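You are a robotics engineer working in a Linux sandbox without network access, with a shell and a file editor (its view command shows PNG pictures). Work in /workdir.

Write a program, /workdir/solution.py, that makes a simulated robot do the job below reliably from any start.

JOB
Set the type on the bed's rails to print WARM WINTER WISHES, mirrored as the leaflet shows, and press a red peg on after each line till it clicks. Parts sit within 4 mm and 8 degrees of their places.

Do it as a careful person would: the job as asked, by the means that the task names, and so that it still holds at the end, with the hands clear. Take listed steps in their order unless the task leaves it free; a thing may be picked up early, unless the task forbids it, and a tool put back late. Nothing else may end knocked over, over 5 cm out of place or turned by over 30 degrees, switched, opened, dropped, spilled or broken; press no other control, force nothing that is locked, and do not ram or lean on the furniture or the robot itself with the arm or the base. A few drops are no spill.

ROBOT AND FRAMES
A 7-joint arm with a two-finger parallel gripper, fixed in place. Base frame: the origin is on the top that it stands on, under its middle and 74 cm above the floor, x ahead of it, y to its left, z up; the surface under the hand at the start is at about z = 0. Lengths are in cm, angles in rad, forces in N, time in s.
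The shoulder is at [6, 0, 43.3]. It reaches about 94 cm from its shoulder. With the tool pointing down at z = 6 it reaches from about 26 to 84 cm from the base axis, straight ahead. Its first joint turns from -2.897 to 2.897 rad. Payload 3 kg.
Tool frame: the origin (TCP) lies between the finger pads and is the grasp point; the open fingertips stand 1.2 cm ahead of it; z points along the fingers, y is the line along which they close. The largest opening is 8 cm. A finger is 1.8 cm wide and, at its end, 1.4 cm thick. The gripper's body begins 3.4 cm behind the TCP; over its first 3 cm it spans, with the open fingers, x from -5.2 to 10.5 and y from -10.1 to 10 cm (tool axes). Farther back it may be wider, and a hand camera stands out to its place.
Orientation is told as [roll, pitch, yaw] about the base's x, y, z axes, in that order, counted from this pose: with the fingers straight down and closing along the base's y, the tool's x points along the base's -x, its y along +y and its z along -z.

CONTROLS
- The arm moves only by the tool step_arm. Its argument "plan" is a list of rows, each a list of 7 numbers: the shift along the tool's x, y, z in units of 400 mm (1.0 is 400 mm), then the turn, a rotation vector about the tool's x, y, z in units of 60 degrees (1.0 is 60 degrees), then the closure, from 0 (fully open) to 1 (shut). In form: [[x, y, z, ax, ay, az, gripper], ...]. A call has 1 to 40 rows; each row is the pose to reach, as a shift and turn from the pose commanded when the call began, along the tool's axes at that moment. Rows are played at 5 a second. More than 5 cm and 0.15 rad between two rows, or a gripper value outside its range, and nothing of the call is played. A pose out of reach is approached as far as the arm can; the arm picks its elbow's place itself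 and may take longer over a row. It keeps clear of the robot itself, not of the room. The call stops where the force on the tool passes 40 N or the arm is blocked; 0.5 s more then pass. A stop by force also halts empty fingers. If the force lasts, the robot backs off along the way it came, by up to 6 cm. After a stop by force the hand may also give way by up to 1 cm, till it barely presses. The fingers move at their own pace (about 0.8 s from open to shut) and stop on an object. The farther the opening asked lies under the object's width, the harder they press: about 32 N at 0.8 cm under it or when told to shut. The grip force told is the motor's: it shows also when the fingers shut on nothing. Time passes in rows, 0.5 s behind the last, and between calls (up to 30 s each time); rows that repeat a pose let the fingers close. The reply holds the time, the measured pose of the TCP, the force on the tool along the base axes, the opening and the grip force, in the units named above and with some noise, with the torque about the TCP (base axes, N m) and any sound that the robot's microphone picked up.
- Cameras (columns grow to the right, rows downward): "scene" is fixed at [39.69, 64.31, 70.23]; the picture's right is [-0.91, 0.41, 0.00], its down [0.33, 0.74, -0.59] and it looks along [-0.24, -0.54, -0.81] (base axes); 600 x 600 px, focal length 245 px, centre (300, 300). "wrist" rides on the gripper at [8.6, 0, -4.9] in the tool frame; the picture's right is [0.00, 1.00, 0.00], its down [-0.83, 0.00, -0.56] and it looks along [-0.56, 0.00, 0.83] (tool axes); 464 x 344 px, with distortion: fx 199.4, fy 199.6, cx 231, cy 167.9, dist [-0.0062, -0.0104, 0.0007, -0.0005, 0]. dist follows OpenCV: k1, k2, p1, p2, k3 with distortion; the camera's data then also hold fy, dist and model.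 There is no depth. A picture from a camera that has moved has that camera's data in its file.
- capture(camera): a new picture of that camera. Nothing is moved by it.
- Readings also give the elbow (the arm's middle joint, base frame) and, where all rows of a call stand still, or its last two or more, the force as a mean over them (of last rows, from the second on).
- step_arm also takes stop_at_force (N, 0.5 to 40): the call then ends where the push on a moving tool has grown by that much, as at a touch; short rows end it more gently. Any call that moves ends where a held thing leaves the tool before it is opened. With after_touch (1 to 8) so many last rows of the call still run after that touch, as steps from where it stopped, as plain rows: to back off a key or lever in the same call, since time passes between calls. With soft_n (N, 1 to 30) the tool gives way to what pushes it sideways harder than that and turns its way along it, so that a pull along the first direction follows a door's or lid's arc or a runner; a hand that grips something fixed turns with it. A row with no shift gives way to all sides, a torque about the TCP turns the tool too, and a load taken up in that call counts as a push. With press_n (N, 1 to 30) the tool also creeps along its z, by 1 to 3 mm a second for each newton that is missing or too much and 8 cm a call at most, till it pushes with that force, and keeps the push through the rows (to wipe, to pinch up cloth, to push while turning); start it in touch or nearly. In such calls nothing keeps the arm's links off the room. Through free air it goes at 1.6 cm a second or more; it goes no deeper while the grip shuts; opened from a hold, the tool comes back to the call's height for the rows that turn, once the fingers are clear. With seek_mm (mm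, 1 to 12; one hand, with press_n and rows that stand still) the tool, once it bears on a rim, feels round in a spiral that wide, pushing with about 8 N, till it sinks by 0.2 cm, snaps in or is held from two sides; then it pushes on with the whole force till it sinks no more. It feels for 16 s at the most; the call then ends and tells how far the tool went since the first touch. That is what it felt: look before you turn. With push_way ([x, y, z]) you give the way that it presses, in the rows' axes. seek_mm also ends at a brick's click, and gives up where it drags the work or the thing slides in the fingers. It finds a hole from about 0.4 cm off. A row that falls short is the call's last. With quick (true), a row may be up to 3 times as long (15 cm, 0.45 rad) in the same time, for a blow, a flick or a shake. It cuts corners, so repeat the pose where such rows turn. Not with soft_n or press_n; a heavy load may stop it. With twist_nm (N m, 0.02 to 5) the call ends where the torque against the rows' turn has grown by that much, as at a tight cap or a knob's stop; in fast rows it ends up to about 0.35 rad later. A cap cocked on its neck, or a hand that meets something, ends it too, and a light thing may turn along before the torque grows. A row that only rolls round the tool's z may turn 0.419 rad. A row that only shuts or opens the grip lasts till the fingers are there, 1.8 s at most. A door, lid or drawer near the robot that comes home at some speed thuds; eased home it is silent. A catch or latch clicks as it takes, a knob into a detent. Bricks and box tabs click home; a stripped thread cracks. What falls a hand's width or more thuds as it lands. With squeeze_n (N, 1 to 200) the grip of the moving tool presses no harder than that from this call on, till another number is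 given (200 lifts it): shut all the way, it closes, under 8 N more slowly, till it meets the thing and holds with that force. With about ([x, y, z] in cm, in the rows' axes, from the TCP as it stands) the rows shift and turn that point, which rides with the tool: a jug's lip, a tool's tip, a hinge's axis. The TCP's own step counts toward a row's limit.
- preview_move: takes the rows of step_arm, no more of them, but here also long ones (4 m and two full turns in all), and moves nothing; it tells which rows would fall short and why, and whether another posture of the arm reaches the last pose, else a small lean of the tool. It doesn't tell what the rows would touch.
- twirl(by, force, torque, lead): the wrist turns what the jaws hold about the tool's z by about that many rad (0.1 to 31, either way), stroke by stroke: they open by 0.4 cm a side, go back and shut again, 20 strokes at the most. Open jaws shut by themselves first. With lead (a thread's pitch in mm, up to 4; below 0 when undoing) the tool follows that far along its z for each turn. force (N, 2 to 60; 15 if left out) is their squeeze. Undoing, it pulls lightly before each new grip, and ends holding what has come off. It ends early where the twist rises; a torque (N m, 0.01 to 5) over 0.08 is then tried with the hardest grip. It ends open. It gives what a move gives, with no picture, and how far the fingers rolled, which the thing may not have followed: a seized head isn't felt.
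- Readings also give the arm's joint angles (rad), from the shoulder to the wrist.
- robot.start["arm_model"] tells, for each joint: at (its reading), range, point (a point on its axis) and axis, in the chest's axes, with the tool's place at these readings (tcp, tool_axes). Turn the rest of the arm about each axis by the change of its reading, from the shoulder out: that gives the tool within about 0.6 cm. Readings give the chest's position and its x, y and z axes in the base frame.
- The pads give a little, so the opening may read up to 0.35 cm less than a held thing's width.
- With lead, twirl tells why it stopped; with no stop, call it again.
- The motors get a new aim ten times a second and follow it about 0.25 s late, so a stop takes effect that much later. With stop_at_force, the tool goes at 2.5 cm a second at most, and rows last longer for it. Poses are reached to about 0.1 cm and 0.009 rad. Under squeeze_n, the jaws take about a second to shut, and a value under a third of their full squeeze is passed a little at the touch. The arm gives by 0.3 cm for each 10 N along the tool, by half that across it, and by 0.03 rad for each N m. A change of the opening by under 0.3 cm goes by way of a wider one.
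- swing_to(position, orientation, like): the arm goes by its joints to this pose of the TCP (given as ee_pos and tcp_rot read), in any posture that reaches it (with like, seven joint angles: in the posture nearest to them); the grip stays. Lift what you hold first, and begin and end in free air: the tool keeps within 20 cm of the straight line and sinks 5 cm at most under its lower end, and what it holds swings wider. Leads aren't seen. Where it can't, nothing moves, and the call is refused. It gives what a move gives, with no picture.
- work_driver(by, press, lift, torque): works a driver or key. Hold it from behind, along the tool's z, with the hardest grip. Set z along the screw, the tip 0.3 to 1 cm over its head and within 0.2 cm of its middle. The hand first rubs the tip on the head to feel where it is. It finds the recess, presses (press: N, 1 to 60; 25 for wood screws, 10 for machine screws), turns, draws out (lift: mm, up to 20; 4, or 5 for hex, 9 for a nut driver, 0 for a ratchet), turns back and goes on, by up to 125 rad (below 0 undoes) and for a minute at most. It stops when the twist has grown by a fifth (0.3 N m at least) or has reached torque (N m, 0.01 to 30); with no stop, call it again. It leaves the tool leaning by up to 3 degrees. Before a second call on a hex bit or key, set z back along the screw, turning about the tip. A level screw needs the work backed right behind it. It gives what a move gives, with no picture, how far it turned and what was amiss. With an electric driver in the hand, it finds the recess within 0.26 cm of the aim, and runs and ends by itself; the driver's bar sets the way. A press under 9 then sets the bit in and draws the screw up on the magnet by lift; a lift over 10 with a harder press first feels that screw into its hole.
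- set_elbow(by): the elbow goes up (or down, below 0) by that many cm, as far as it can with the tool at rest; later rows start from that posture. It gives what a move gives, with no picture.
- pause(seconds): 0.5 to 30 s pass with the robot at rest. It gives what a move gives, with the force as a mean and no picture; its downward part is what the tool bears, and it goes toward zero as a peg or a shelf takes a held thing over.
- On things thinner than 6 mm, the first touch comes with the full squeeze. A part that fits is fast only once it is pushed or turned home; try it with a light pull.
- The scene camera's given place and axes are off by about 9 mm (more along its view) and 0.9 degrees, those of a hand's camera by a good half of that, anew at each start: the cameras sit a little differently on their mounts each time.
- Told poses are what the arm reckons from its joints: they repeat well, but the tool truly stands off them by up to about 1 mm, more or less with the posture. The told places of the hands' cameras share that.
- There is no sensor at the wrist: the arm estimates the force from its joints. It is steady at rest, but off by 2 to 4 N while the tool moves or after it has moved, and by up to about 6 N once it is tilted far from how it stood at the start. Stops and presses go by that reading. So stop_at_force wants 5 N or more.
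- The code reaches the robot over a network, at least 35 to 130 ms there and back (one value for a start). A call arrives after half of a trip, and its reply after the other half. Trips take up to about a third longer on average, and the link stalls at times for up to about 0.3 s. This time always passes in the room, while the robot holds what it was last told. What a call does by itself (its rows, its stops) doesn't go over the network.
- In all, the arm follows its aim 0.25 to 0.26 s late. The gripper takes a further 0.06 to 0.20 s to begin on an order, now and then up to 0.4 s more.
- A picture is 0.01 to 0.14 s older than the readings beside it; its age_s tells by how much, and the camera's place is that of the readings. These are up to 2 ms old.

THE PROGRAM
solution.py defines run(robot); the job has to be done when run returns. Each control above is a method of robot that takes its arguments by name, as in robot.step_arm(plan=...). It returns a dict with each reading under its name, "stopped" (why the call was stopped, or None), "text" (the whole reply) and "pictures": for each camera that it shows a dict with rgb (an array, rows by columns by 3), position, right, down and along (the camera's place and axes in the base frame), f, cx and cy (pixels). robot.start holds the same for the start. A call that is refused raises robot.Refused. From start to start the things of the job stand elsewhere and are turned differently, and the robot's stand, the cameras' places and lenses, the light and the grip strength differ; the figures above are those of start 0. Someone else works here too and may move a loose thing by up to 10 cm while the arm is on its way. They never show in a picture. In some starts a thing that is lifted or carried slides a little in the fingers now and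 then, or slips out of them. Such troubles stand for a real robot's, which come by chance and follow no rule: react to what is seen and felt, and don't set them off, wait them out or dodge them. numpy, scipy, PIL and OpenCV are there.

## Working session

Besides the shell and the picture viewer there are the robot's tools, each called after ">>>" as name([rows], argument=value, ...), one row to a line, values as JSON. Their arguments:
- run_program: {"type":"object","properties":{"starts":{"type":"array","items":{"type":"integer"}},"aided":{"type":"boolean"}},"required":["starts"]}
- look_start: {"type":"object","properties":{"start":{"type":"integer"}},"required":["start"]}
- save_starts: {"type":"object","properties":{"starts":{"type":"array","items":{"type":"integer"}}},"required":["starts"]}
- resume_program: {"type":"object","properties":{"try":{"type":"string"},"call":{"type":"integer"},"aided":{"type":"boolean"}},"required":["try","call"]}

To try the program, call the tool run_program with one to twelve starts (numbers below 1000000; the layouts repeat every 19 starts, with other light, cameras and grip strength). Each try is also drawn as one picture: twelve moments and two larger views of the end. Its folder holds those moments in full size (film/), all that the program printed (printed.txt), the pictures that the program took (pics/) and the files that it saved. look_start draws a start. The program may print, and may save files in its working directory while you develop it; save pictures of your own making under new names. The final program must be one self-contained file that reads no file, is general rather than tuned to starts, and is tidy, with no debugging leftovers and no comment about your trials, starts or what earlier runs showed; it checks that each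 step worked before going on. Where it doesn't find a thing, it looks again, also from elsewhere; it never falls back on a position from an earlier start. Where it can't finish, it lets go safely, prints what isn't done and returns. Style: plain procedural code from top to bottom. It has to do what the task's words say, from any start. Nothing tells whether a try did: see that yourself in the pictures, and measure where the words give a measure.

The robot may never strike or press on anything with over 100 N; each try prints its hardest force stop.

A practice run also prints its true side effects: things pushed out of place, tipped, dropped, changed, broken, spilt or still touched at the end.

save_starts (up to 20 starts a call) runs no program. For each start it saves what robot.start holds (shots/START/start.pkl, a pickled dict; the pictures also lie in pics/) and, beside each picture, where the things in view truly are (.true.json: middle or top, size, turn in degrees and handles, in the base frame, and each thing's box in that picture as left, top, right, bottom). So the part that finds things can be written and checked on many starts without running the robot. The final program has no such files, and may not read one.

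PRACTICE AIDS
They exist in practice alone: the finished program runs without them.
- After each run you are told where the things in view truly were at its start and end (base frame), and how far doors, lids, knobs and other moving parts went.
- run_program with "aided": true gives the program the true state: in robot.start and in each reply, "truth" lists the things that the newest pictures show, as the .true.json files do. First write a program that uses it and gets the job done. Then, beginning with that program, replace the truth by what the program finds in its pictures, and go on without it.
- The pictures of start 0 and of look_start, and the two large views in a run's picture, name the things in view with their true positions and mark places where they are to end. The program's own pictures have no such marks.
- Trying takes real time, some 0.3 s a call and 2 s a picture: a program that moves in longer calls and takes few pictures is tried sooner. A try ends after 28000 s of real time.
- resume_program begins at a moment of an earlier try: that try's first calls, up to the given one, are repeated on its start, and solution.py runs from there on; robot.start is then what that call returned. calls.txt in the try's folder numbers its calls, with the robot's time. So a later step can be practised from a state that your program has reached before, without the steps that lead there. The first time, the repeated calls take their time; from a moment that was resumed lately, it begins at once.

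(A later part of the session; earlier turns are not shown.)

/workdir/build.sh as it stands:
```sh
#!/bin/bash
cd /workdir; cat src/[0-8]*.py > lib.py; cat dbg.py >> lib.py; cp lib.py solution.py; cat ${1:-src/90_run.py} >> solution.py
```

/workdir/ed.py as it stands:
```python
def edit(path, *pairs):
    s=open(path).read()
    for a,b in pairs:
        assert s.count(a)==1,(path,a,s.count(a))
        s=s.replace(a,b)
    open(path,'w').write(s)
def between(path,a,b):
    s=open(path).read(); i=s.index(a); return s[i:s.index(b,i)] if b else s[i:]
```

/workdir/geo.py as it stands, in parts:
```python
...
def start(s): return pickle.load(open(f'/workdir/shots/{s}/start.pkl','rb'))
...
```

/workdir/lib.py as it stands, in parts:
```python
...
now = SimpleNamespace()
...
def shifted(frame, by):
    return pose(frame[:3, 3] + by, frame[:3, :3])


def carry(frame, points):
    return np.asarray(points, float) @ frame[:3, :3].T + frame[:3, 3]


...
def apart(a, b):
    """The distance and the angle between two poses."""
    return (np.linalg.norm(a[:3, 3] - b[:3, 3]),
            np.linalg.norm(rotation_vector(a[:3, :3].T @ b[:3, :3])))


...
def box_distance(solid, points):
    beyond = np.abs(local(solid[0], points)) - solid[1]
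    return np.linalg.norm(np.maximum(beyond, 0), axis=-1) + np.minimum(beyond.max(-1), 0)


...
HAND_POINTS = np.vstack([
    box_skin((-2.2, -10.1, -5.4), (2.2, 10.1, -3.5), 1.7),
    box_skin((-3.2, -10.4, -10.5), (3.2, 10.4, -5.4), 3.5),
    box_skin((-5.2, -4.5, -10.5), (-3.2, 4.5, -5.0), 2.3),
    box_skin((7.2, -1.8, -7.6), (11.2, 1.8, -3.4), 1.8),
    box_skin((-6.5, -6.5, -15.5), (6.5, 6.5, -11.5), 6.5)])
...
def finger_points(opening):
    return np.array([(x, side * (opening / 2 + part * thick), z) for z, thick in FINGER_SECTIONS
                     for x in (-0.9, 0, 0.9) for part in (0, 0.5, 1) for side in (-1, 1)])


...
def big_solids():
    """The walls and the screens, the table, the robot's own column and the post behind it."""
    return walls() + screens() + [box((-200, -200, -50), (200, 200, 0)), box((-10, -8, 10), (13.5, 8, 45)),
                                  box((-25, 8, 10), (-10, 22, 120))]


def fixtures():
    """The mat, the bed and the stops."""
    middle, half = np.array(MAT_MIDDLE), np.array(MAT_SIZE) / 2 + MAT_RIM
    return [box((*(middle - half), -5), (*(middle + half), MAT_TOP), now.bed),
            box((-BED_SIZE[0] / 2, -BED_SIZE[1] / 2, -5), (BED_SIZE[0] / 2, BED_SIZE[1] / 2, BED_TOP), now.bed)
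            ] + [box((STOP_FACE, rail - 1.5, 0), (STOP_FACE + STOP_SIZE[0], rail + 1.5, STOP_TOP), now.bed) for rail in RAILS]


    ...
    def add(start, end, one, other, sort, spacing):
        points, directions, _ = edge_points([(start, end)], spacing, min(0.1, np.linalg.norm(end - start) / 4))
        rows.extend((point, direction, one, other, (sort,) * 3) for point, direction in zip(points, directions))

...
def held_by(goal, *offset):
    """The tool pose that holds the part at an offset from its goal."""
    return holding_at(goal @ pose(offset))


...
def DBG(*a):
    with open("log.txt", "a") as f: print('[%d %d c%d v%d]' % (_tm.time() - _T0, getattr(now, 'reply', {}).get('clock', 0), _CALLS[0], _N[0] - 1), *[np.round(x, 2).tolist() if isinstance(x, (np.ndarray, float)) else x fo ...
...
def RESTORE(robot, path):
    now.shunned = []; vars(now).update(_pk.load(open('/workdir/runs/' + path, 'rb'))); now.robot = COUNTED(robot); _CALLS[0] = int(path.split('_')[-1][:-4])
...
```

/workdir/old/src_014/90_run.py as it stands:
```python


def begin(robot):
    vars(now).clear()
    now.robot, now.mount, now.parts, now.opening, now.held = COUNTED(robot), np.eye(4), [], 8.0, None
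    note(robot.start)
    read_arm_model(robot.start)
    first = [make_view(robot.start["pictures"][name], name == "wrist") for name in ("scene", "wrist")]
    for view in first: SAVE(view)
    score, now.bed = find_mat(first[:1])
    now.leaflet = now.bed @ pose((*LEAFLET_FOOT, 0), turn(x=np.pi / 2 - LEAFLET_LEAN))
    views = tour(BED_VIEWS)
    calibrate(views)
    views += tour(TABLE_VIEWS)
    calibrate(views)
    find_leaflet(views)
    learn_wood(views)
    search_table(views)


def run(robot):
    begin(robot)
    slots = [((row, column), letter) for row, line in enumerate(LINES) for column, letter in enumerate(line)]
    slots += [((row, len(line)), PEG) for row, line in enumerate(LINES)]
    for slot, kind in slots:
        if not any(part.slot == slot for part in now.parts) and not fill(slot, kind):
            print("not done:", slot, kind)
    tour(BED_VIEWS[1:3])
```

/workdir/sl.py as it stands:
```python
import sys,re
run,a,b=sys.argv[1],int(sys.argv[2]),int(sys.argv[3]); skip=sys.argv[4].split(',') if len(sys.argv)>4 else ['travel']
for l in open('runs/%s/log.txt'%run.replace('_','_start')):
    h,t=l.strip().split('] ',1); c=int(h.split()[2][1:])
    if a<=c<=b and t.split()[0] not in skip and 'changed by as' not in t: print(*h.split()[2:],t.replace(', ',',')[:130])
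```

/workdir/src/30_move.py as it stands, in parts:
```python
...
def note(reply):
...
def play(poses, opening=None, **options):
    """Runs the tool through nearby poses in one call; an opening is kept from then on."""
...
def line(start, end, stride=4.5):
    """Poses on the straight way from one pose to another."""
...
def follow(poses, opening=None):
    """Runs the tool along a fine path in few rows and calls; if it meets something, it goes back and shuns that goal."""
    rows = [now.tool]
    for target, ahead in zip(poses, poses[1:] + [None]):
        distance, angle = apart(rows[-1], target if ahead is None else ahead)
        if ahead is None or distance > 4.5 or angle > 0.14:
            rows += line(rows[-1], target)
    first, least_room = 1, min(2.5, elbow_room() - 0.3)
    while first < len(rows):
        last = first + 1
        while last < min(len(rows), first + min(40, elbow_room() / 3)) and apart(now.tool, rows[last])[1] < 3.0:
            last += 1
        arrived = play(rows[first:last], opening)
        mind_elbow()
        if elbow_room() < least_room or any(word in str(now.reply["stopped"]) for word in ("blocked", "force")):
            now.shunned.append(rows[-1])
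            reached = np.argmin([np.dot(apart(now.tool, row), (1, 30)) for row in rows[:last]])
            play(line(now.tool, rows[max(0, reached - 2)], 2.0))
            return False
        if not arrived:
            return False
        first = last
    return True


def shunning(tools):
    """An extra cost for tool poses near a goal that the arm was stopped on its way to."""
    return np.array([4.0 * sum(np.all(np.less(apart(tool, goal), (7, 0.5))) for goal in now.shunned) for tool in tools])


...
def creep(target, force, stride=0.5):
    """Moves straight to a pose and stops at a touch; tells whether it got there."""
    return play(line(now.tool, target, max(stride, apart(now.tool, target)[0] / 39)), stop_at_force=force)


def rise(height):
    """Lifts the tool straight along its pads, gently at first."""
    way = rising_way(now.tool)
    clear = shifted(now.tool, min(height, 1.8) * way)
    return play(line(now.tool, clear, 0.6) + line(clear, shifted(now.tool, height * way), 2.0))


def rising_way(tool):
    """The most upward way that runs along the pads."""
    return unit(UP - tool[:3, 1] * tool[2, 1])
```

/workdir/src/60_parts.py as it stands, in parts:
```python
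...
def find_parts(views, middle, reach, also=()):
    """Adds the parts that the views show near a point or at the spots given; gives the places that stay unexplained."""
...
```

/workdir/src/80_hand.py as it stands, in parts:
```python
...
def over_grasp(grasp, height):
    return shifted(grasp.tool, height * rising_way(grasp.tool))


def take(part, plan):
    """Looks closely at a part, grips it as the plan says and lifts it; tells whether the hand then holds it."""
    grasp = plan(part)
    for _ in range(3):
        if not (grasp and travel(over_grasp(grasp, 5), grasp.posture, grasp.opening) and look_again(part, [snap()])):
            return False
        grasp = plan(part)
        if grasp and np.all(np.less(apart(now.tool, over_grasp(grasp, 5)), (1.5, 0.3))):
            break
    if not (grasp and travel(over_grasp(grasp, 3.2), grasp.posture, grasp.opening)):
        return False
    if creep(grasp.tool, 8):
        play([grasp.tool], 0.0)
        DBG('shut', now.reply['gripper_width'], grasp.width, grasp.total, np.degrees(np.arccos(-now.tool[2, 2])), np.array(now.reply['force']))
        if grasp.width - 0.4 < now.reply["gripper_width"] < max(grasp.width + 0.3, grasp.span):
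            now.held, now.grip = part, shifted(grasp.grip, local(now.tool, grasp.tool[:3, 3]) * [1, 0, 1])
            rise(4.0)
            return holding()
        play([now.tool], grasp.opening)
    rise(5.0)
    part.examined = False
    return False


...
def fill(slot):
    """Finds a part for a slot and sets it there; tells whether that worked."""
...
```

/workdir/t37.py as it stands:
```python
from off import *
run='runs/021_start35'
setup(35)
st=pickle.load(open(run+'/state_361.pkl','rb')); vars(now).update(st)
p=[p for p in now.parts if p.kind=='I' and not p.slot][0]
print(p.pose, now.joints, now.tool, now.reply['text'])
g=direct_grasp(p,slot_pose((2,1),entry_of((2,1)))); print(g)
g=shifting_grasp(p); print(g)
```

View /workdir/a.png

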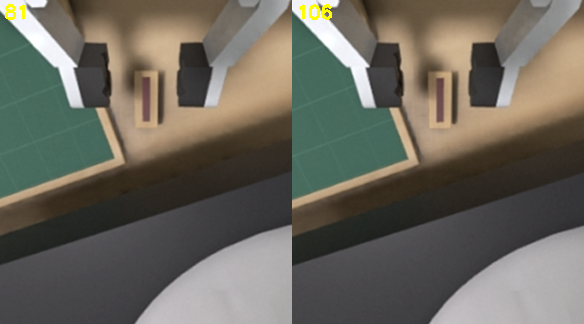

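```bash
cd /workdir && export OMP_NUM_THREADS=1 OPENBLAS_NUM_THREADS=1 && sed -n 240,250p runs/021_start35/log.txt | cut -c1-160; cat >> t37.py <<'E'
print('-----')
low=shifted(now.tool,-5*rising_way(now.tool))
for T in (g.tool,low):
    P=carry(T,HAND_POINTS); F=carry(T,finger_points(g.opening))
    for name,s in zip('backwall stuff1 stuff2 side leaflet plate table column post mat bed'.split(),big_solids()+fixtures()):
        d=box_distance(s,P); e=box_distance(s,F)
        if min(d.min(),e.min())<3: print(name,d.min().round(2),HAND_POINTS[d.argmin()],P[d.argmin()],e.min().round(2))
    print()
E
python t37.py | sed -n '/-----/,$p'; grep -h "changed by as" -B1 runs/02[1]_*/log.txt runs/019_*/log.txt | grep -c travel
```

```text
[715 513 c353 v80] CHECK ('fill', (2, 1), 'I')
[715 513 c353 v80] travel 2 -0.0 91
[725 524 c358 v81] again I I 1.31 1.16 0.98 [-0.0, 0.04, 0.0] tilt 0.04
[725 524 c358 v81] travel 2 0.0 14
[729 525 c360 v81] STOP step_arm stopped in row 7: the force on the tool changed by as much as was aske | HEARD None
[731 529 c361 v81] CHECK ('fill', (2, 1), 'I')
[731 529 c361 v81] travel 0 -0.17 9
[734 530 c363 v82] again I I 1.31 1.16 0.98 [-0.02, 0.01, 0.0] tilt 0.04
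[734 530 c363 v82] travel 0 -0.28 9
[737 531 c365 v82] STOP step_arm stopped in row 7: the force on the tool changed by as much as was aske | HEARD None
[739 535 c366 v82] CHECK ('fill', (2, 1), 'I')
-----
plate 1.08 [ 8.533 -1.8   -3.4  ] [15.898  1.095 10.606] 1.66
table 0.83 [-5.2  4.5 -5. ] [27.196  3.877  0.835] 0.35
column 0.83 [11.2 -1.8 -3.4] [14.331  1.633 12.695] 8.1
mat 1.04 [-5.2  4.5 -5. ] [27.196  3.877  0.835] 0.17

plate 1.39 [ 8.533 -1.8   -3.4  ] [15.886  1.045 11.077] 1.68
table 1.31 [-5.2 -4.5 -5. ] [24.304 -4.631  1.312] 0.83
column 0.81 [11.2 -1.8 -3.4] [14.312  1.572 13.165] 7.77
mat 1.12 [-5.2  4.5 -5. ] [27.208  3.887  1.351] 0.25

331
```

```bash
cd /workdir && python - <<'E'
from ed import *
edit('src/30_move.py',
('now.shunned.append(rows[-1])','now.shunned.append((rows[-1], (7, 0.5)))'),
('''    """An extra cost for tool poses near a goal that the arm was stopped on its way to."""
    return np.array([4.0 * sum(np.all(np.less(apart(tool, goal), (7, 0.5))) for goal in now.shunned) for tool in tools])''',
'''    """An extra cost for tool poses near one that the arm failed to get to, or to grip from."""
    return np.array([3.0 * sum(np.all(np.less(apart(tool, goal), near)) for goal, near in now.shunned) for tool in tools])'''))
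edit('src/80_hand.py',
('''    if creep(grasp.tool, 8):
        play([grasp.tool], 0.0)
''','''    reached = creep(grasp.tool, 8)
    if reached or apart(now.tool, grasp.tool)[0] < 0.7:
        play([grasp.tool if reached else now.tool], 0.0)
'''),
('''    rise(5.0)
    part.examined = False
    return False
''','''    DBG('MISSED', part.kind)
    now.shunned.append((over_grasp(grasp, 5), (2, 0.2)))
    rise(5.0)
    part.examined = False
    return False
'''))
E
grep -n "shunn" src/*.py; tail -12 runs/021_start30/log.txt | cut -c1-120; for f in runs/01[69]_*/log.txt runs/021_*/log.txt; do grep -A1 "changed by as" $f | grep -c CHECK; done | tr '\n' ' '
cat > exp7.py <<'E'


def run(robot):
    RESTORE(robot, '021_start35/state_353.pkl')
    note(robot.start)
    fill((2, 1)) and fill((2, 2)) and fill((2, 3))
E
./build.sh exp7.py
```

```text
src/30_move.py:70:            now.shunned.append((rows[-1], (7, 0.5)))
src/30_move.py:80:def shunning(tools):
src/30_move.py:82:    return np.array([3.0 * sum(np.all(np.less(apart(tool, goal), near)) for goal, near in now.shunned) for tool in tools])
src/40_cam.py:89:    costs = costs + shunning(tools) + posture_strain(joints) + 0.3 * np.abs(joints - now.joints).max(1)
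src/70_grasp.py:56:        cost = (posture_strain(low) + posture_strain(high)) / 2 + shunning(above)
src/80_hand.py:167:    now.shunned.append((over_grasp(grasp, 5), (2, 0.2)))
src/90_run.py:29:    vars(now).update(robot=COUNTED(robot), mount=np.eye(4), parts=[], held=None, opening=8.0, rail_offset=0.0, shunned=[])
[1093 780 c540 v116] placed E 1.16 0.96 [0.14, 0.0, -0.0] [-0.01, -0.02, 0.1] 0.0
[1093 780 c540 v116] placed R 1.09 0.94 [-0.0, 0.05, -0.0] [0.37, 0.08, 0.14] 0.0
[1093 780 c540 v116] placed o 0.82 True [0.1, -0.01, -0.0] [0.12, -0.07, -0.14] 0
[1093 780 c540 v116] placed W 1.05 0.97 [0.05, 0.03, -0.0] [0.13, 0.1, -0.18] 0.0
[1093 780 c540 v116] placed I 1.02 0.97 [0.09, -0.04, -0.0] [0.05, -0.03, -0.22] 0.0
[1093 780 c540 v116] placed S 0.98 0.93 [-0.03, 0.04, 0.21] [1.9, 10.1, -2.4] 0.0
[1093 780 c540 v116] placed S 1.03 0.96 [0.06, -0.09, -0.0] [-0.35, -0.01, -0.39] 0.0
[1093 780 c540 v116] placed H 1.17 0.97 [0.12, -0.05, -0.0] [-0.01, -0.04, 0.14] 0.0
[1094 780 c540 v116] placed E 0.95 0.95 [0.09, -0.03, -0.0] [0.01, 0.04, -0.52] 0.0
[1094 780 c540 v116] placed S 0.9 0.95 [0.05, -0.0, 0.0] [-0.03, 0.01, -2.53] 0.0
[1094 780 c540 v116] placed o 0.96 True [0.08, 0.01, -0.0] [0.03, 0.01, 2.37] 0
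[1094 780 c540 v116] travel 0 1.8 32
0 0 0 6 0 0 0 0 2 0 0 0 1 0 1 0 2 0 0 0 0 0 0 1 0 24 2 0 
```

>>> resume_program(try="021_start35", call=353)

```text
start 35: the program ran to its end; ended at 665 s after 96 calls; force stops 0; side effects: none; picture: runs/022_start35/film.png
truly, at the start (base frame, cm): letter w block middle [24.7, 63.6, 2.1], turned -93.0 degrees; letter a block middle [5.2, 64.8, 1.2], turned -88.0 degrees; letter r block middle [23.3, 76.1, 1.2], turned 44.0 degrees; letter m block middle [45.9, 13.5, 1.2], turned 2.0 degrees; snowflake block middle [13.3, 49.5, 1.2], turned -99.0 degrees; letter w block middle [43.9, 41.2, 1.8], turned 167.0 degrees; letter i block middle [18.2, 2.0, 1.2], turned 71.0 degrees; letter n block middle [29.0, 59.0, 2.1], turned 85.0 degrees; letter t block middle [18.7, 75.1, 1.2], turned 62.0 degrees; letter e block middle [38.5, 25.0, 2.1], turned -81.0 degrees; letter r block middle [39.1, 60.6, 2.1], turned -23.0 degrees; letter w block middle [44.6, 2.9, 1.2], turned 126.0 degrees; letter i block middle [4.7, 36.3, 1.2], turned -175.0 degrees; letter s block middle [11.9, 35.7, 1.2], turned -108.0 degrees; letter h block middle [44.5, 34.7, 1.6], turned -86.0 degrees; letter e block middle [20.2, 63.3, 2.1], turned -147.0 degrees
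truly, at the end (base frame, cm): letter w block middle [24.5, 33.0, 3.2], turned -90.0 degrees; letter a block middle [29.3, 35.8, 3.2], turned -90.0 degrees; letter r block middle [24.5, 43.3, 3.2], turned -90.0 degrees; letter m block middle [29.4, 40.2, 3.2], turned -90.0 degrees; snowflake block middle [29.3, 42.8, 3.2], turned -90.0 degrees; letter w block middle [19.7, 33.0, 3.2], turned -90.0 degrees; letter i block middle [19.7, 35.2, 3.2], turned 90.0 degrees; letter n block middle [24.6, 36.9, 3.2], turned 90.0 degrees; letter t block middle [24.6, 39.1, 3.2], turned -90.0 degrees; letter e block middle [24.5, 41.3, 3.2], turned -90.0 degrees; letter r block middle [29.4, 37.9, 3.2], turned -90.0 degrees; letter w block middle [29.4, 33.1, 3.2], turned -90.0 degrees; letter i block middle [24.6, 35.2, 3.2], turned -90.0 degrees; letter s block middle [11.9, 35.7, 1.2], turned -108.0 degrees; letter h block middle [19.7, 39.1, 3.2], turned -90.0 degrees; letter e block middle [20.2, 63.3, 2.1], turned -147.0 degrees
```

```bash
cd /workdir && ./build.sh && python sl.py 022_35 353 450 travel | cut -c1-130 | head -40; for f in runs/019_*/log.txt runs/021_start{27,32,50}/log.txt; do grep -B2 -A1 "changed by as" $f | grep -B3 CHECK | grep "again\|STOP" | cut -c1-110 | sed "s|^|${f:5:11} |"; done
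```

```text
c353 v-1 CHECK ('fill',(2,1),'I')
c358 v0 again I I 1.31 1.13 0.97 [-0.02,0.03,0.0] tilt 0.02
c361 v0 shut 1.22 1.31 1.75 51.4 [-1.9,-0.1,-0.2]
c363 v1 grip I 0.71 [-0.28,-0.0,0.37] [0.0,-0.15,-0.0] 1.22
c363 v1 aside [-2.87,-19.5,2.8] 51.72 0.0
c366 v2 grip I 0.71 [-0.05,0.04,-0.11] [-0.0,0.27,0.14] 1.22
c371 v3 again I I 1.31 1.02 0.96 [-0.25,0.0,0.25] tilt 0.05
c371 v3 CHECK ('fill',(2,1),'I')
c373 v4 again I I 1.31 1.01 0.98 [0.06,0.15,-0.0] tilt 0.23
c376 v4 shut 2.92 3.0 0.07 0.31 [-1.1,0.3,-0.3]
c382 v5 grip I 0.7 [-0.05,-0.01,0.03] [-0.01,-0.16,0.0] 2.92
c387 v5 down [-0.22,-0.01,-0.05] 0.0 [0.5,-0.4,0.7]
c388 v5 slid [0.03,-0.03,-0.04] [-1.3,-0.5,0.3]
c391 v6 placed I 0.96 0.98 [-0.04,0.0,-0.0] [-0.16,-0.19,0.21] 0.0
c391 v6 CHECK ('fill',(2,2),'S')
c394 v7 again S S 2.18 0.9 0.94 [0.1,-0.06,0.0] tilt 0.09
c397 v7 shut 2.92 3.0 0.49 0.08 [-1.3,-0.1,0.9]
c402 v8 grip S 0.63 [-0.07,0.01,0.02] [0.02,0.52,-0.05] 2.92
c407 v8 down [-0.18,-0.01,-0.03] 0.0 [-0.7,-0.7,1.0]
c408 v8 slid [0.01,-0.03,-0.03] [-0.8,-0.6,-0.5]
c411 v9 placed S 0.93 0.9 [0.03,-0.03,-0.0] [0.05,-0.05,-0.62] 0.0
c411 v9 CHECK ('fill',(2,3),'H')
c416 v11 scan EHSooo 20 []
c416 v11 CHECK ('fill',(2,3),'H')
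c418 v12 again H H 2.01 0.85 0.93 [-0.01,0.01,-0.01] tilt 19.27
c421 v12 shut 1.91 2.01 0.44 1.87 [-2.4,0.4,-0.1]
c423 v13 grip H 0.42 [0.06,0.0,-0.07] [-0.0,1.85,-0.01] 1.91
c423 v13 aside [-11.81,-14.11,2.03] 19.04 0.0
c425 v14 grip H 0.71 [-0.19,0.05,0.12] [0.09,-1.05,0.09] 1.91
c430 v15 again H H 2.01 0.77 0.94 [-0.11,-0.06,0.05] tilt 0.24
c430 v15 CHECK ('fill',(2,3),'H')
c432 v16 again H H 2.01 0.89 0.97 [0.08,0.06,0.0] tilt 0.1
c435 v16 shut 2.92 3.0 0.12 0.31 [-0.9,-0.5,1.8]
c440 v17 grip H 0.56 [0.03,-0.0,-0.07] [-0.2,0.21,0.07] 2.92
c445 v17 down [-0.24,0.0,0.04] 0.0 [-0.4,-1.6,0.1]
c446 v17 slid [-0.01,-0.01,0.1] [-4.0,-0.3,-0.1]
c449 v18 placed H 0.98 0.97 [0.03,0.03,0.0] [-0.07,0.02,0.36] 0.0
019_start21 [333 216 c146 v37] again W W 3.02 0.96 0.96 [0.02, 0.0, 0.0] tilt 0.16
019_start21 [336 217 c148 v37] STOP step_arm stopped in row 7: the force on the tool changed by as much as was aske | HEAR
019_start44 [138 93 c57 v24] again ? ? 2.4 0.85 0.0 [0.17, -0.29, -0.0] tilt 90.03
019_start44 [143 96 c59 v24] STOP step_arm stopped in row 7: the force on the tool changed by as much as was aske | HEARD 
019_start64 [682 497 c322 v73] again S S 2.18 1.0 0.96 [-0.01, 0.05, -0.0] tilt 0.14
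019_start64 [685 498 c324 v73] STOP step_arm stopped in row 7: the force on the tool changed by as much as was aske | HEAR
019_start64 [799 586 c380 v83] again S S 2.18 0.97 0.96 [0.01, 0.03, 0.0] tilt 0.18
019_start64 [803 587 c382 v83] STOP step_arm stopped in row 7: the force on the tool changed by as much as was aske | HEAR
021_start50 [564 395 c282 v62] again W W 3.02 1.02 0.97 [0.01, -0.03, 0.0] tilt 0.23
021_start50 [568 397 c284 v62] STOP step_arm stopped in row 7: the force on the tool changed by as much as was aske | HEAR
021_start50 [572 402 c287 v63] again W W 3.02 1.03 0.97 [0.01, 0.02, -0.0] tilt 0.2
021_start50 [576 403 c289 v63] STOP step_arm stopped in row 7: the force on the tool changed by as much as was aske | HEAR
```

```bash
cd /workdir && cp -r src old/src_021 && cat src/90_run.py > exp8.py && cat >> exp8.py <<'E'


_block, _peg, _done = seat_block, seat_peg, set()
_rng = [None]
def _drop(goal):
    if _rng[0] is None: _rng[0] = np.random.default_rng(int(abs(now.robot.start['ee_pos'][0] * 100)))
    r = _rng[0]; key = tuple(goal[:3, 3].round(0))
    if key in _done or r.random() > 0.55:
        _done.add(key); return False
    _done.add(key)
    mode = r.random()
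    t = r.uniform(0, 0.5)
    offset = (-0.35 - 6.6 * t, -4 * t, 3.4) if mode < 0.5 else (-0.35, 0, r.uniform(1.3, 3.4)) if mode < 0.8 else (r.uniform(-1, 3), r.uniform(-1, 4), 3.6)
    play(line(now.tool, held_by(goal, *offset)))
    DBG('DROP', now.held.kind, np.array(offset))
    play([now.tool], now.reply['gripper_width'] + 0.8); play([now.tool], 0.0)
    return True
def seat_block(goal, back):
    return False if _drop(goal) else _block(goal, back)
def seat_peg(goal):
    return False if _drop(goal) else _peg(goal)
E
./build.sh exp8.py
```

```text
(no output)
```

>>> run_program(starts=[28,53,50,21])

```text
start 28: the program ran to its end; ended at 764 s after 530 calls; force stops 0; side effects: none; picture: runs/023_start28/film.png
truly, at the start (base frame, cm): letter w block middle [50.2, 44.8, 1.2], turned 15.0 degrees; letter a block middle [70.5, 15.8, 2.1], turned -61.0 degrees; letter r block middle [66.9, 26.6, 2.1], turned -15.0 degrees; letter m block middle [21.5, -13.9, 2.1], turned 40.0 degrees; snowflake block middle [63.9, 8.3, 2.1], turned -139.0 degrees; letter w block middle [39.8, -19.5, 2.1], turned -84.0 degrees; letter i block middle [31.2, -8.7, 2.1], turned 154.0 degrees; letter n block middle [64.7, 43.5, 1.2], turned -96.0 degrees; letter t block middle [61.5, 39.2, 2.1], turned -135.0 degrees; letter e block middle [24.3, -18.8, 1.8], turned 114.0 degrees; letter r block middle [74.3, 22.8, 2.1], turned 34.0 degrees; letter w block middle [47.4, -10.2, 2.1], turned 4.0 degrees; letter i block middle [71.6, 27.5, 2.1], turned 39.0 degrees; letter s block middle [49.0, -2.9, 2.1], turned 157.0 degrees; letter h block middle [39.5, -10.8, 2.1], turned 105.0 degrees; letter e block middle [65.3, 32.8, 2.1], turned -93.0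 degrees
truly, at the end (base frame, cm): letter w block middle [48.8, 33.8, 1.2], turned 30.0 degrees; letter a block middle [46.0, 4.5, 3.2], turned -135.0 degrees; letter r block middle [47.6, 6.1, 3.2], turned -135.0 degrees; letter m block middle [49.2, 7.6, 3.2], turned -135.0 degrees; snowflake block middle [50.9, 9.4, 3.2], turned -135.0 degrees; letter w block middle [40.6, 6.0, 3.2], turned -135.0 degrees; letter i block middle [31.2, -8.7, 2.1], turned 154.0 degrees; letter n block middle [43.4, 8.7, 3.2], turned -135.0 degrees; letter t block middle [45.0, 10.3, 3.2], turned -136.0 degrees; letter e block middle [24.3, -18.8, 1.8], turned 114.0 degrees; letter r block middle [49.3, 12.7, 3.9], turned 153.0 degrees; letter w block middle [44.2, 2.7, 3.2], turned -135.0 degrees; letter i block middle [42.2, 7.5, 3.2], turned 45.0 degrees; letter s block middle [55.1, -1.7, 2.1], turned 155.0 degrees; letter h block middle [39.5, -10.8, 2.1], turned 105.0 degrees; letter e block middle [46.5, 11.8, 3.2], turned -136.0 degrees
Not done: line 2, place 6 (R).
Not done: line 3, place 1 (W).
Not done: line 3, place 2 (I).
Not done: line 3, place 3 (S).
Not done: line 3, place 4 (H).
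Not done: line 3, place 5 (E).
Not done: line 3, place 6 (S).
Not done: line 1, place 6 (o).
Not done: line 2, place 7 (o).
Not done: line 3, place 7 (o).

start 53: the program ran to its end; ended at 934 s after 536 calls; force stops 0; side effects: none; picture: runs/023_start53/film.png
truly, at the start (base frame, cm): letter w block middle [72.7, -13.4, 1.6], turned -95.0 degrees; letter a block middle [79.9, -23.1, 1.2], turned -107.0 degrees; letter r block middle [71.6, -20.0, 2.1], turned -118.0 degrees; letter m block middle [14.0, -22.3, 2.1], turned 21.0 degrees; snowflake block middle [20.8, -28.1, 2.1], turned -141.0 degrees; letter w block middle [5.0, -14.4, 1.2], turned 40.0 degrees; letter i block middle [10.5, -39.9, 2.1], turned 39.0 degrees; letter n block middle [65.7, -41.9, 2.1], turned -45.0 degrees; letter t block middle [66.3, -16.8, 2.1], turned -170.0 degrees; letter e block middle [38.5, -13.4, 1.2], turned -78.0 degrees; letter r block middle [80.5, -17.9, 1.2], turned -11.0 degrees; letter w block middle [45.8, -43.7, 1.8], turned 10.0 degrees; letter i block middle [81.2, -38.1, 1.2], turned 30.0 degrees; letter s block middle [5.7, -35.8, 1.2], turned 169.0 degrees; letter h block middle [46.1, -6.6, 1.2], turned 67.0 degrees; letter e block middle [65.4, -36.1, 2.1], turned -5.0 degrees
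truly, at the end (base frame, cm): letter w block middle [38.1, -29.3, 3.2], turned 180.0 degrees; letter a block middle [40.7, -29.3, 3.2], turned 180.0 degrees; letter r block middle [71.6, -20.0, 2.1], turned -118.0 degrees; letter m block middle [45.1, -29.3, 3.2], turned 180.0 degrees; snowflake block middle [47.8, -29.3, 3.2], turned 179.0 degrees; letter w block middle [5.0, -14.4, 1.2], turned 40.0 degrees; letter i block middle [10.5, -39.9, 2.1], turned 39.0 degrees; letter n block middle [65.7, -41.9, 2.1], turned -45.0 degrees; letter t block middle [66.3, -16.8, 2.1], turned -170.0 degrees; letter e block middle [38.5, -13.4, 1.2], turned -78.0 degrees; letter r block middle [42.9, -29.3, 3.2], turned 180.0 degrees; letter w block middle [36.0, -25.3, 4.5], turned 180.0 degrees; letter i block middle [81.2, -38.1, 1.2], turned 30.0 degrees; letter s block middle [5.7, -35.8, 1.2], turned 169.0 degrees; letter h block middle [46.1, -6.6, 1.2], turned 67.0 degrees; letter e block middle [65.4, -36.1, 2.1], turned -5.0 degrees
Not done: line 2, place 1 (W).
Not done: line 2, place 2 (I).
Not done: line 2, place 3 (N).
Not done: line 2, place 4 (T).
Not done: line 2, place 5 (E).
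Not done: line 2, place 6 (R).
Not done: line 3, place 1 (W).
Not done: line 3, place 2 (I).
Not done: line 3, place 3 (S).
Not done: line 3, place 4 (H).
Not done: line 3, place 5 (E).
Not done: line 3, place 6 (S).
Not done: line 1, place 6 (o).
Not done: line 2, place 7 (o).
Not done: line 3, place 7 (o).

start 50: the program ran to its end; ended at 391 s after 282 calls; force stops 0; side effects: none; picture: runs/023_start50/film.png
truly, at the start (base frame, cm): letter w block middle [21.1, 67.7, 2.1], turned 132.0 degrees; letter a block middle [5.7, 46.5, 1.2], turned -175.0 degrees; letter r block middle [36.8, 55.3, 2.1], turned -81.0 degrees; letter m block middle [41.4, 38.5, 2.1], turned -51.0 degrees; snowflake block middle [38.3, 17.1, 2.1], turned 173.0 degrees; letter w block middle [32.1, 25.0, 2.1], turned -97.0 degrees; letter i block middle [13.5, 38.7, 1.6], turned -86.0 degrees; letter n block middle [16.3, 80.4, 1.0], turned 33.0 degrees; letter t block middle [25.2, 73.8, 2.1], turned 140.0 degrees; letter e block middle [23.1, 16.5, 2.1], turned -69.0 degrees; letter r block middle [42.8, 52.0, 2.1], turned -17.0 degrees; letter w block middle [31.9, 6.2, 1.2], turned -157.0 degrees; letter i block middle [5.9, 60.3, 1.2], turned 32.0 degrees; letter s block middle [43.9, 26.4, 1.8], turned 123.0 degrees; letter h block middle [36.2, 34.4, 2.1], turned -156.0 degrees; letter e block middle [41.0, 67.3, 2.1], turned 54.0 degrees
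truly, at the end (base frame, cm): letter w block middle [29.3, 38.1, 3.2], turned -90.0 degrees; letter a block middle [29.3, 40.7, 3.2], turned -90.0 degrees; letter r block middle [29.3, 42.9, 3.2], turned -90.0 degrees; letter m block middle [29.3, 45.1, 3.2], turned -90.0 degrees; snowflake block middle [26.2, 47.6, 3.8], turned -38.0 degrees; letter w block middle [32.1, 25.0, 2.1], turned -97.0 degrees; letter i block middle [13.5, 38.7, 1.6], turned -85.0 degrees; letter n block middle [3.7, 51.5, 1.2], turned 180.0 degrees; letter t block middle [25.2, 73.8, 2.1], turned 140.0 degrees; letter e block middle [23.1, 16.5, 2.1], turned -69.0 degrees; letter r block middle [42.8, 52.0, 2.1], turned -17.0 degrees; letter w block middle [31.9, 6.2, 1.2], turned -157.0 degrees; letter i block middle [5.9, 60.3, 1.2], turned 32.0 degrees; letter s block middle [43.9, 26.4, 1.8], turned 123.0 degrees; letter h block middle [36.2, 34.4, 2.1], turned -156.0 degrees; letter e block middle [41.0, 67.3, 2.1], turned 54.0 degrees
Not done: line 1, place 5 (*).
Not done: line 2, place 1 (W).
Not done: line 2, place 2 (I).
Not done: line 2, place 3 (N).
Not done: line 2, place 4 (T).
Not done: line 2, place 5 (E).
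Not done: line 2, place 6 (R).
Not done: line 3, place 1 (W).
Not done: line 3, place 2 (I).
Not done: line 3, place 3 (S).
Not done: line 3, place 4 (H).
Not done: line 3, place 5 (E).
Not done: line 3, place 6 (S).
Not done: line 1, place 6 (o).
Not done: line 2, place 7 (o).
Not done: line 3, place 7 (o).

start 21: the program ran to its end; ended at 1111 s after 780 calls; force stops 0; side effects: none; picture: runs/023_start21/film.png
truly, at the start (base frame, cm): letter w block middle [76.0, -18.7, 1.2], turned 88.0 degrees; letter a block middle [58.6, -29.2, 2.1], turned 115.0 degrees; letter r block middle [54.3, -4.8, 1.2], turned -48.0 degrees; snowflake block middle [10.3, -23.5, 2.1], turned 83.0 degrees; letter w block middle [33.0, -36.2, 2.1], turned -59.0 degrees; letter i block middle [4.9, -34.0, 2.1], turned 152.0 degrees; letter n block middle [67.6, -44.6, 1.6], turned 4.0 degrees; letter t block middle [50.8, -37.1, 2.1], turned 80.0 degrees; letter e block middle [26.8, -40.4, 2.1], turned 73.0 degrees; letter r block middle [58.2, -17.6, 2.1], turned -83.0 degrees; letter w block middle [29.9, -13.0, 1.2], turned -162.0 degrees; letter i block middle [59.5, -37.4, 2.1], turned 143.0 degrees; letter s block middle [38.9, -45.7, 1.1], turned -73.0 degrees; letter h block middle [19.6, -33.8, 2.1], turned -25.0 degrees; letter e block middle [72.2, -40.8, 2.1], turned -106.0 degrees; letter s block middle [5.6, -38.8, 2.1], turned -46.0 degrees
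truly, at the end (base frame, cm): letter w block middle [32.9, -24.6, 3.2], turned 180.0 degrees; letter a block middle [35.7, -29.4, 3.2], turned 180.0 degrees; letter r block middle [37.9, -29.4, 3.2], turned -180.0 degrees; letter m block middle [40.2, -29.4, 3.2], turned -180.0 degrees; snowflake block middle [43.0, -29.4, 3.2], turned 0.0 degrees; letter w block middle [33.1, -29.4, 3.2], turned -180.0 degrees; letter i block middle [35.1, -24.5, 3.2], turned 180.0 degrees; letter n block middle [36.8, -24.5, 3.2], turned 0.0 degrees; letter t block middle [39.0, -24.6, 3.2], turned 180.0 degrees; letter e block middle [41.0, -19.7, 3.2], turned -180.0 degrees; letter r block middle [43.2, -24.6, 3.2], turned 180.0 degrees; letter w block middle [33.0, -19.7, 3.2], turned -180.0 degrees; letter i block middle [35.2, -19.8, 3.2], turned -180.0 degrees; letter s block middle [41.0, -21.7, 5.0], turned -180.0 degrees; letter h block middle [39.1, -19.7, 3.2], turned -180.0 degrees; letter e block middle [41.1, -24.6, 3.2], turned 180.0 degrees
Not done: line 3, place 6 (S).
Not done: line 1, place 6 (o).
Not done: line 2, place 7 (o).
Not done: line 3, place 7 (o).
```

```bash
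cd /workdir && ./build.sh && for s in 28 53 50 21; do echo == $s; grep "DROP\|MISSED\|AMISS" runs/023_start$s/log.txt | cut -d' ' -f3- | tr '\n' ';'; echo; n=$(grep -n DROP runs/023_start$s/log.txt | tail -1 | cut -d: -f1); tail -n +$n runs/023_start$s/log.txt | grep -v "travel\|CHECK" | cut -d' ' -f3- | sed 's/, /,/g' | cut -c1-110 | head -14; done
```

```text
== 28
c45 v19] DROP W [-0.35, 0.0, 1.65];c103 v29] DROP R [-3.27, -1.77, 3.4];c202 v50] DROP * [-0.35, 0.0, 2.46];c253 v60] DROP W [-0.35, 0.0, 2.64];c309 v72] DROP N [-0.35, 0.0, 2.58];c343 v79] DROP T [-2.37, -1.23, 3.4];c380 v86] DROP E [-2.25, -1.15, 3.4];c440 v101] DROP R [0.88, 2.13, 3.6];
c440 v101] DROP R [0.88,2.13,3.6]
c442 v101] LOST R [-3.99,2.0,7.64]
c448 v103] scan ?EHISSooo 19 []
c452 v105] again ? ? 3.0 0.7 0.0 [0.02,-0.01,-0.0] tilt 89.76
c454 v106] again ? ? 3.0 0.74 0.0 [0.02,-0.03,0.0] tilt 90.0
c457 v106] shut 2.96 3.0 1.68 51.28 [-1.8,-0.5,-1.8]
c459 v107] grip ? 0.65 [0.08,-0.03,-0.05] [-0.06,-0.05,-0.09] 2.96
c459 v107] aside [-19.8,-14.09,2.52] 20.05 18.33
c461 v108] grip ? 0.43 [-0.07,0.03,-0.19] [-0.0,0.09,0.14] 2.96
c463 v108] STOP step_arm stopped in row 9: the force on the tool changed by as much as was aske | HEARD None
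c466 v109] again ? W 3.02 0.98 0.92 [-0.02,-0.14,-0.45] tilt 0.1
c497 v124] scan EHISSWooo 19 []
c527 v139] scan EHISSWooo 19 []
== 53
c45 v19] DROP W [-0.35, 0.0, 2.23];c81 v26] DROP A [-0.35, 0.0, 1.98];c179 v46] DROP * [-0.59, 3.63, 3.6];c252 v64] DROP W [1.84, 0.49, 3.6];
c252 v64] DROP W [1.84,0.49,3.6]
c254 v64] LOST W [7.42,0.48,7.76]
c262 v65] scan EEHIINRSSTWWooo 20 []
c266 v67] again W W 3.02 0.5 0.93 [-0.46,-0.18,1.09] tilt 10.8
c272 v68] scan EEHIINRSSTWWooo 20 []
c276 v70] again W W 3.02 0.41 0.84 [-0.0,0.2,0.74] tilt 27.46
c282 v71] scan EEHIINRSSTWWooo 20 []
c286 v73] again W W 3.02 0.47 0.9 [0.11,0.13,0.69] tilt 21.39
c292 v74] scan EEHIINRSSTWWooo 20 []
c296 v76] again W W 3.02 0.42 0.86 [-0.09,0.18,0.8] tilt 30.08
c302 v77] scan EEHIINRSSTWWooo 20 []
c306 v79] again W W 3.02 0.47 0.86 [-0.03,0.23,0.79] tilt 30.12
c312 v80] scan EEHIINRSSTWWooo 20 []
c316 v82] again W W 3.02 0.47 0.94 [-0.48,-0.16,1.1] tilt 13.29
== 50
c63 v22] DROP A [-0.35, 0.0, 3.19];c140 v35] DROP * [-1.42, -0.65, 3.4];
c140 v35] DROP * [-1.42,-0.65,3.4]
c142 v35] LOST * [-5.75,4.1,7.47]
c147 v37] scan ??EEHIIRSSTWWooo 20 []
c151 v39] again ? ? 2.4 0.41 0.0 [-0.26,0.1,-0.0] tilt 89.97
c155 v41] scan ?EEHIIRSSTWWooo 19 []
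c160 v43] again ? ? 2.0 0.77 0.0 [-0.05,-0.07,0.0] tilt 90.34
c163 v44] again ? I 1.31 0.61 0.92 [1.09,0.71,0.68] tilt 22.43
c165 v45] again I ? 2.0 0.73 0.0 [-1.05,-0.68,-0.68] tilt 90.01
c168 v45] shut 2.95 3.0 5.94 34.09 [1.1,0.7,2.2]
c170 v46] grip ? 0.76 [-0.06,0.02,-0.01] [-0.07,0.04,0.01] 2.95
c170 v46] aside [-8.02,-20.3,1.79] 34.33 90.0
c172 v47] grip ? 0.81 [0.02,-0.04,0.01] [-0.08,-0.24,0.0] 2.95
c174 v47] STOP step_arm stopped in row 9: the force on the tool changed by as much as was aske | HEARD None
c177 v48] again ? ? 2.0 0.82 0.0 [0.05,-0.06,0.03] tilt 90.08
== 21
c45 v19] DROP W [-3.05, -1.64, 3.4];c82 v26] DROP A [-0.35, 0.0, 2.41];c118 v33] DROP R [-0.93, 0.94, 3.6];c207 v50] DROP W [-2.79, -1.48, 3.4];c276 v64] DROP N [-1.62, -0.77, 3.4];c422 v104] DROP T [-0.35, 0.0, 1.37];c447 v108] DROP E [-0.35, 0.0, 2.34];c506 v121] DROP W [1.39, 0.68, 3.6];c602 v140] DROP H [-1.33, -0.6, 3.4];c690 v160] DROP S [1.74, 1.15, 3.6];
c690 v160] DROP S [1.74,1.15,3.6]
c692 v160] LOST S [-2.89,-3.61,7.9]
c699 v162] scan ooo 19 [[-3.0,-5.0]]
c703 v164] scan ooo 19 [[-3.0,-5.0]]
c735 v179] scan ooo 19 [[-3.0,-5.0]]
c739 v181] scan ooo 19 [[-3.0,-5.0]]
c769 v196] scan ooo 19 [[-3.0,0.0],[-3.0,-5.0]]
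c773 v198] scan ooo 19 [[-4.0,5.0],[-3.0,-5.0]]
c777 v200] scan ooo 19 [[-3.0,-5.0]]
```

```bash
cd /workdir && python - <<'E'
from ed import *
s=open('src/60_parts.py').read()
import re
for n in ['new_part','corners_of','ground','other_solids','rest_terms','letter_guesses','shape_guesses','floats','belief_in','resting_planes','behind_spot','clashes','identify','lively_spots']:
    print(between('src/60_parts.py','def %s('%n,'\n\n\n'))
print(between('src/60_parts.py','def find_parts(',None))
E
```

```text
def new_part(kind, frame, width=None):
    size = (2 * PEG_RADIUS, 2 * PEG_RADIUS, PEG_HEIGHT) if kind == PEG else (width or WIDTHS[kind], BLOCK_LENGTH, BLOCK_HEIGHT)
    return SimpleNamespace(kind=kind, pose=frame, size=np.array(size), read=0.0, slot=None, tries=0, examined=False)
def corners_of(part):
    if part.kind != PEG:
        return carry(part.pose, grid(*[(-half, half) for half in part.size / 2]))
    angles, ends = grid(np.radians(np.arange(0, 360, 15)), (-0.5, 0.5)).T
    return carry(part.pose, np.c_[np.cos(angles) * PEG_RADIUS, np.sin(angles) * PEG_RADIUS, ends * PEG_HEIGHT])
def ground(points):
    """The height of the table, the mat, the bed or the set type under points."""
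    at = local(now.bed, points)[..., :2]
    on_mat = (np.abs(at - MAT_MIDDLE) < np.array(MAT_SIZE) / 2 + MAT_RIM).all(-1)
    height = np.where((np.abs(at) < np.array(BED_SIZE) / 2).all(-1), BED_TOP, on_mat * MAT_TOP)
    for part in now.parts:
        if part.slot and np.max(points[..., 2]) > TYPE_TOP - 0.5:
            over = (np.abs(local(part.pose, points)[..., :2]) < part.size[:2] / 2).all(-1)
            height = np.where(over & (points[..., 2] > TYPE_TOP - 0.5), TYPE_TOP, height)
    return height
def other_solids(part):
    """What may hide a part: its neighbours, the mat, the bed, the stops, the leaflet and the stand."""
    return ([(other.pose, other.size / 2) for other in now.parts
             if other is not part and 1.2 < apart(other.pose, part.pose)[0] < 10]
            + [(frame, half - 0.05) for frame, half in fixtures()] + screens())
def rest_terms(part):
    """Equations for a small motion that would set the part down on its ground, if it lies near enough."""
    middle, axes = part.pose[:3, 3], part.pose[:3, :3]
    corners = corners_of(part)
    upward = axes[:, np.abs(axes[2]).argmax()]
    upward = upward * np.sign(upward[2])
    if part.kind == PEG and abs(axes[2, 2]) < 0.7:
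        upward = unit(UP - axes[:, 2] * axes[2, 2])
    gap = ground(middle) - middle[2] + ((middle - corners) @ upward).max()
    if upward[2] > 0.985 and abs(gap) < 0.45:
        return np.eye(6)[2:5] * 60, np.r_[gap, np.cross(upward, UP)[:2]] * 60
    lowest = corners[corners[:, 2].argmin()]
    gap = ground(lowest) - lowest[2]
    firm = 15 * (abs(gap) < 0.45)
    return np.r_[UP, np.cross(lowest - middle, UP)][None] * firm, np.array([gap * firm])
def letter_guesses(faces, views, count):
    """The blocks whose letters best explain the ink on one of the given planes."""
    cells, choices, bank = glyph_bank()
    shifts = grid(np.arange(-11, 12), np.arange(-11, 12))
    points = grid(np.arange(-24, 25) / 8, np.arange(-24, 25) / 8, [0])
    guesses = []
    for face in faces:
        ink = ink_on(face, points, views)
        if ink is not None and ink.std() > 0.015:
            windows = np.float32(ink)[((shifts[:, None] + cells + 24) * [49, 1]).sum(2)]
            windows -= windows.mean(1, keepdims=True)
            match = (windows / (np.linalg.norm(windows, axis=1, keepdims=True) + 0.2)) @ bank.T
            for k in np.argsort(-match.max(0))[:40]:
                shift = shifts[match[:, k].argmax()] / 8
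                frame = face @ flat_pose(*shift, choices[k][1], (RELIEF - BLOCK_HEIGHT) / 2)
                guesses.append((match[:, k].max(), new_part(choices[k][0], frame)))
    return distinct([guess for guess in guesses if guess[0] > 0.4], count)
def shape_guesses(planes, views, parts, count):
    """Turns and shifts each given part over each plane, and keeps those whose edges fit best."""
    guesses = []
    for plane, part in product(planes, parts):
        shifts = grid(np.arange(-1.4, 1.41, 0.2), np.arange(-1.4, 1.41, 0.2), [0]) @ plane[:3, :3].T
        height = -corners_of(part)[:, 2].min()
        frames = np.array([plane @ flat_pose(0, 0, yaw, height) @ part.pose for yaw in np.radians(np.arange(0, 360, 12))])
        answers = [edge_answers(view, part, frames, shifts) for view in views[:3]]
        match = sum(total for total, _ in answers) / (sum(weight for _, weight in answers) + 5)
        guesses += [(match[:, k].max(), new_part(part.kind, shifted(frames[k], shifts[match[:, k].argmax()]), part.size[0]))
                    for k in np.argsort(-match.max(0))[:6]]
    return distinct(guesses, count)
def floats(part):
    """Whether a part would hang in the air."""
    skin = carry(part.pose, box_skin(-part.size / 2, part.size / 2, 0.6))
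    return skin[:, 2].min() > 0.5 and all(box_distance(solid, skin).min() > 0.5 for solid in small_solids())
def belief_in(part):
    """A guess's worth, lessened for the kinds of guess that fit many things."""
    lying_peg = part.kind == PEG and abs(part.pose[2, 2]) < 0.7
    return part.worth * (0.7 if part.kind == UNREAD else 0.87 if lying_peg else 1.0)
def resting_planes(spot):
    """The level planes near a spot, and the slopes that lean there on an edge of the mat or the bed."""
    levels = [pose((*spot[:2], level)) for level in np.unique(ground(spot + grid((-1.6, 0, 1.6), (-1.6, 0, 1.6), [0])))]
    slopes = []
    for frame, half in fixtures()[:2]:
        at = local(frame, spot)
        for axis in (0, 1):
            if abs(abs(at[axis]) - half[axis]) < 2.8 and abs(at[1 - axis]) < half[1 - axis] + 1.5:
                outward = np.eye(3)[axis] * np.sign(at[axis])
                edge = np.where(np.abs(outward + UP) > 0, (outward + UP) * half, at)
                slopes += [frame @ pose(edge, turn(*np.cross(UP, outward) * tilt)) for tilt in (0.32, 0.41, 0.5)]
    return levels, slopes
def behind_spot(plane, spot, view, height):
    """The plane's frame moved along it, under the point at that height over it which the view sees at the spot."""
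    eye, at = local(plane, camera_of(view)[:3, 3]), local(plane, spot)
    return plane @ pose(eye + (at - eye) * (eye[2] - height) / (eye[2] - at[2]) - height * UP)
def clashes(part):
    """Whether a part would stand inside of a known one."""
    inner = carry(part.pose, grid(*[(-0.3 * size, 0, 0.3 * size) for size in part.size]))
    return any(box_distance((other.pose, other.size / 2), inner).min() < -0.25 for other in now.parts if other is not part)
def identify(spot, views, hints=()):
    """The part that best explains what the views show at a spot, or None; hints are guesses to try as well."""
    views = nearest_views(spot, views)
    if not views:
        return None
    levels, slopes = ([behind_spot(plane, spot, views[0], 1.7) for plane in planes] for planes in resting_planes(spot))
    rests = [np.eye(3), turn(y=np.pi / 2), turn(x=np.pi / 2), turn(x=np.pi)]
    face, tried = pose(UP * BLOCK_HEIGHT), []

    def weigh(guesses):
        tried.extend(part for part in (judged(guess, views) for guess in guesses if not clashes(guess)) if not clashes(part))
        return max(tried, key=belief_in, default=None)

    weigh([fit_part(new_part(hint.kind, hint.pose, hint.size[0]), views, (5, 4)) for hint in hints])
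    around = spot + grid((-0.8, 0, 0.8), (-0.8, 0, 0.8), [0])
    if np.mean([sample(hue(view, RED), project(view, around)) for view in views[:2]], 0).max() > 0.55:
        upright, lying = ([new_part(PEG, pose(axes=axes))] for axes in rests[:2])
        best = weigh([part for plane in levels + slopes for part in shape_guesses([plane], views, upright, 1)]
                     + shape_guesses(levels, views, lying, 3))
        if best and best.kind == PEG and best.worth > 0.6:
            return best
    best = weigh([part for plane in levels + slopes for part in letter_guesses([plane @ face], views, 2)])
    if best and best.kind in LOOKALIKE_TURNS:
        best = weigh([new_part(best.kind, best.pose @ flat_pose(0, 0, by)) for by in LOOKALIKE_TURNS[best.kind]])
    if best and best.kind in GLYPHS and best.read > 0.85 and best.worth > 0.65:
        return best
    leans = [levels[0] @ pose(UP * 1.7, turn(z=heading) @ turn(y=0.4)) @ pose(UP * 1.1) for heading in np.arange(8) * np.pi / 4]
    blocks = [new_part(UNREAD, pose(axes=axes), width) for axes in rests for width in (1.3, 2.0, 2.4, 3.0)]
    return weigh(letter_guesses(leans, views, 4) + shape_guesses(levels, views, blocks, 12))
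def lively_spots(views, middle, reach):
    """Places near a point where the views show corners in the colours of parts that no known part explains."""
    xs, ys = (np.arange(-far, far, 0.4) + at for at, far in zip(local(now.bed, middle), reach))
    spots = carry(now.bed, grid(xs, ys, [0]))
    spots[:, 2] = ground(spots) + 1.3
    total, weight = 0, 1e-9
    for view in views:
        eye = camera_of(view)[:3, 3]
        usable = (hue(view, WARM) > -0.1) | (hue(view, INK) > 0.2)
        usable = np.uint8(cv2.dilate(np.uint8(usable), np.ones((3, 3))) * open_view(view, 8))
        for part in now.parts + [new_part("W", now.bed @ pose((STOP_FACE + 0.4, rail, BED_TOP + 0.3)), 0.8) for rail in RAILS]:
            grown = part.pose[:3, 3] + 1.25 * (corners_of(part) - part.pose[:3, 3])
            if (local(camera_of(view), grown)[:, 2] > 2).all():
                cv2.fillConvexPoly(usable, cv2.convexHull(np.int32(project(view, grown))), 0)
        tensor = slopes_of(view, 0.8)
        tensor = tensor * (usable / (tensor[..., 0] + tensor[..., 2] + 0.3))[..., None]
        xx, xy, yy = cv2.split(cv2.GaussianBlur(tensor, (0, 0), 7))
        corners = (xx + yy) / 2 - np.hypot((xx - yy) / 2, xy)
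        corners += cv2.GaussianBlur(usable * np.float32(hue(view, INK) > 0.2) / 3, (0, 0), 7)
        worth = (sees(view, spots, 42) & ~hidden(eye, spots, screens())) / np.sum((spots - eye) ** 2, 1) ** 2
        total, weight = total + worth * sample(corners, project(view, spots)), weight + worth
    lively = np.float32(total / weight).reshape(len(xs), len(ys))
    lively = cv2.GaussianBlur(lively, (0, 0), 1.2)
    peaks = ((lively == cv2.dilate(lively, np.ones((5, 5)))) & (lively > 0.08)).ravel()
    peaks &= np.min([box_distance(solid, spots) for solid in walls() + screens()[:1]], 0) > 0.5
    order = np.argsort(-lively.ravel()[peaks])
    return spots[peaks][order], lively.ravel()[peaks][order]
def find_parts(views, middle, reach, also=()):
    """Adds the parts that the views show near a point or at the spots given; gives the places that stay unexplained."""
    known, doubts = -1, []
    while len(now.parts) > known:
        known, earlier, doubts = len(now.parts), doubts, []
        for spot, liveliness in [*zip(*lively_spots(views, middle, reach)), *((spot, 1.0) for spot in also)]:
            if all(box_distance((part.pose, part.size / 2), spot) > 0.3 for part in now.parts):
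                part = None if any(np.linalg.norm(spot - other) < 0.5 for other, _ in earlier) else identify(spot, views)
                if part and part.worth > 0.52:
                    now.parts.append(part)
                else:
                    doubts.append((spot, liveliness))
    return [spot for spot, liveliness in doubts if liveliness > 0.15]
```

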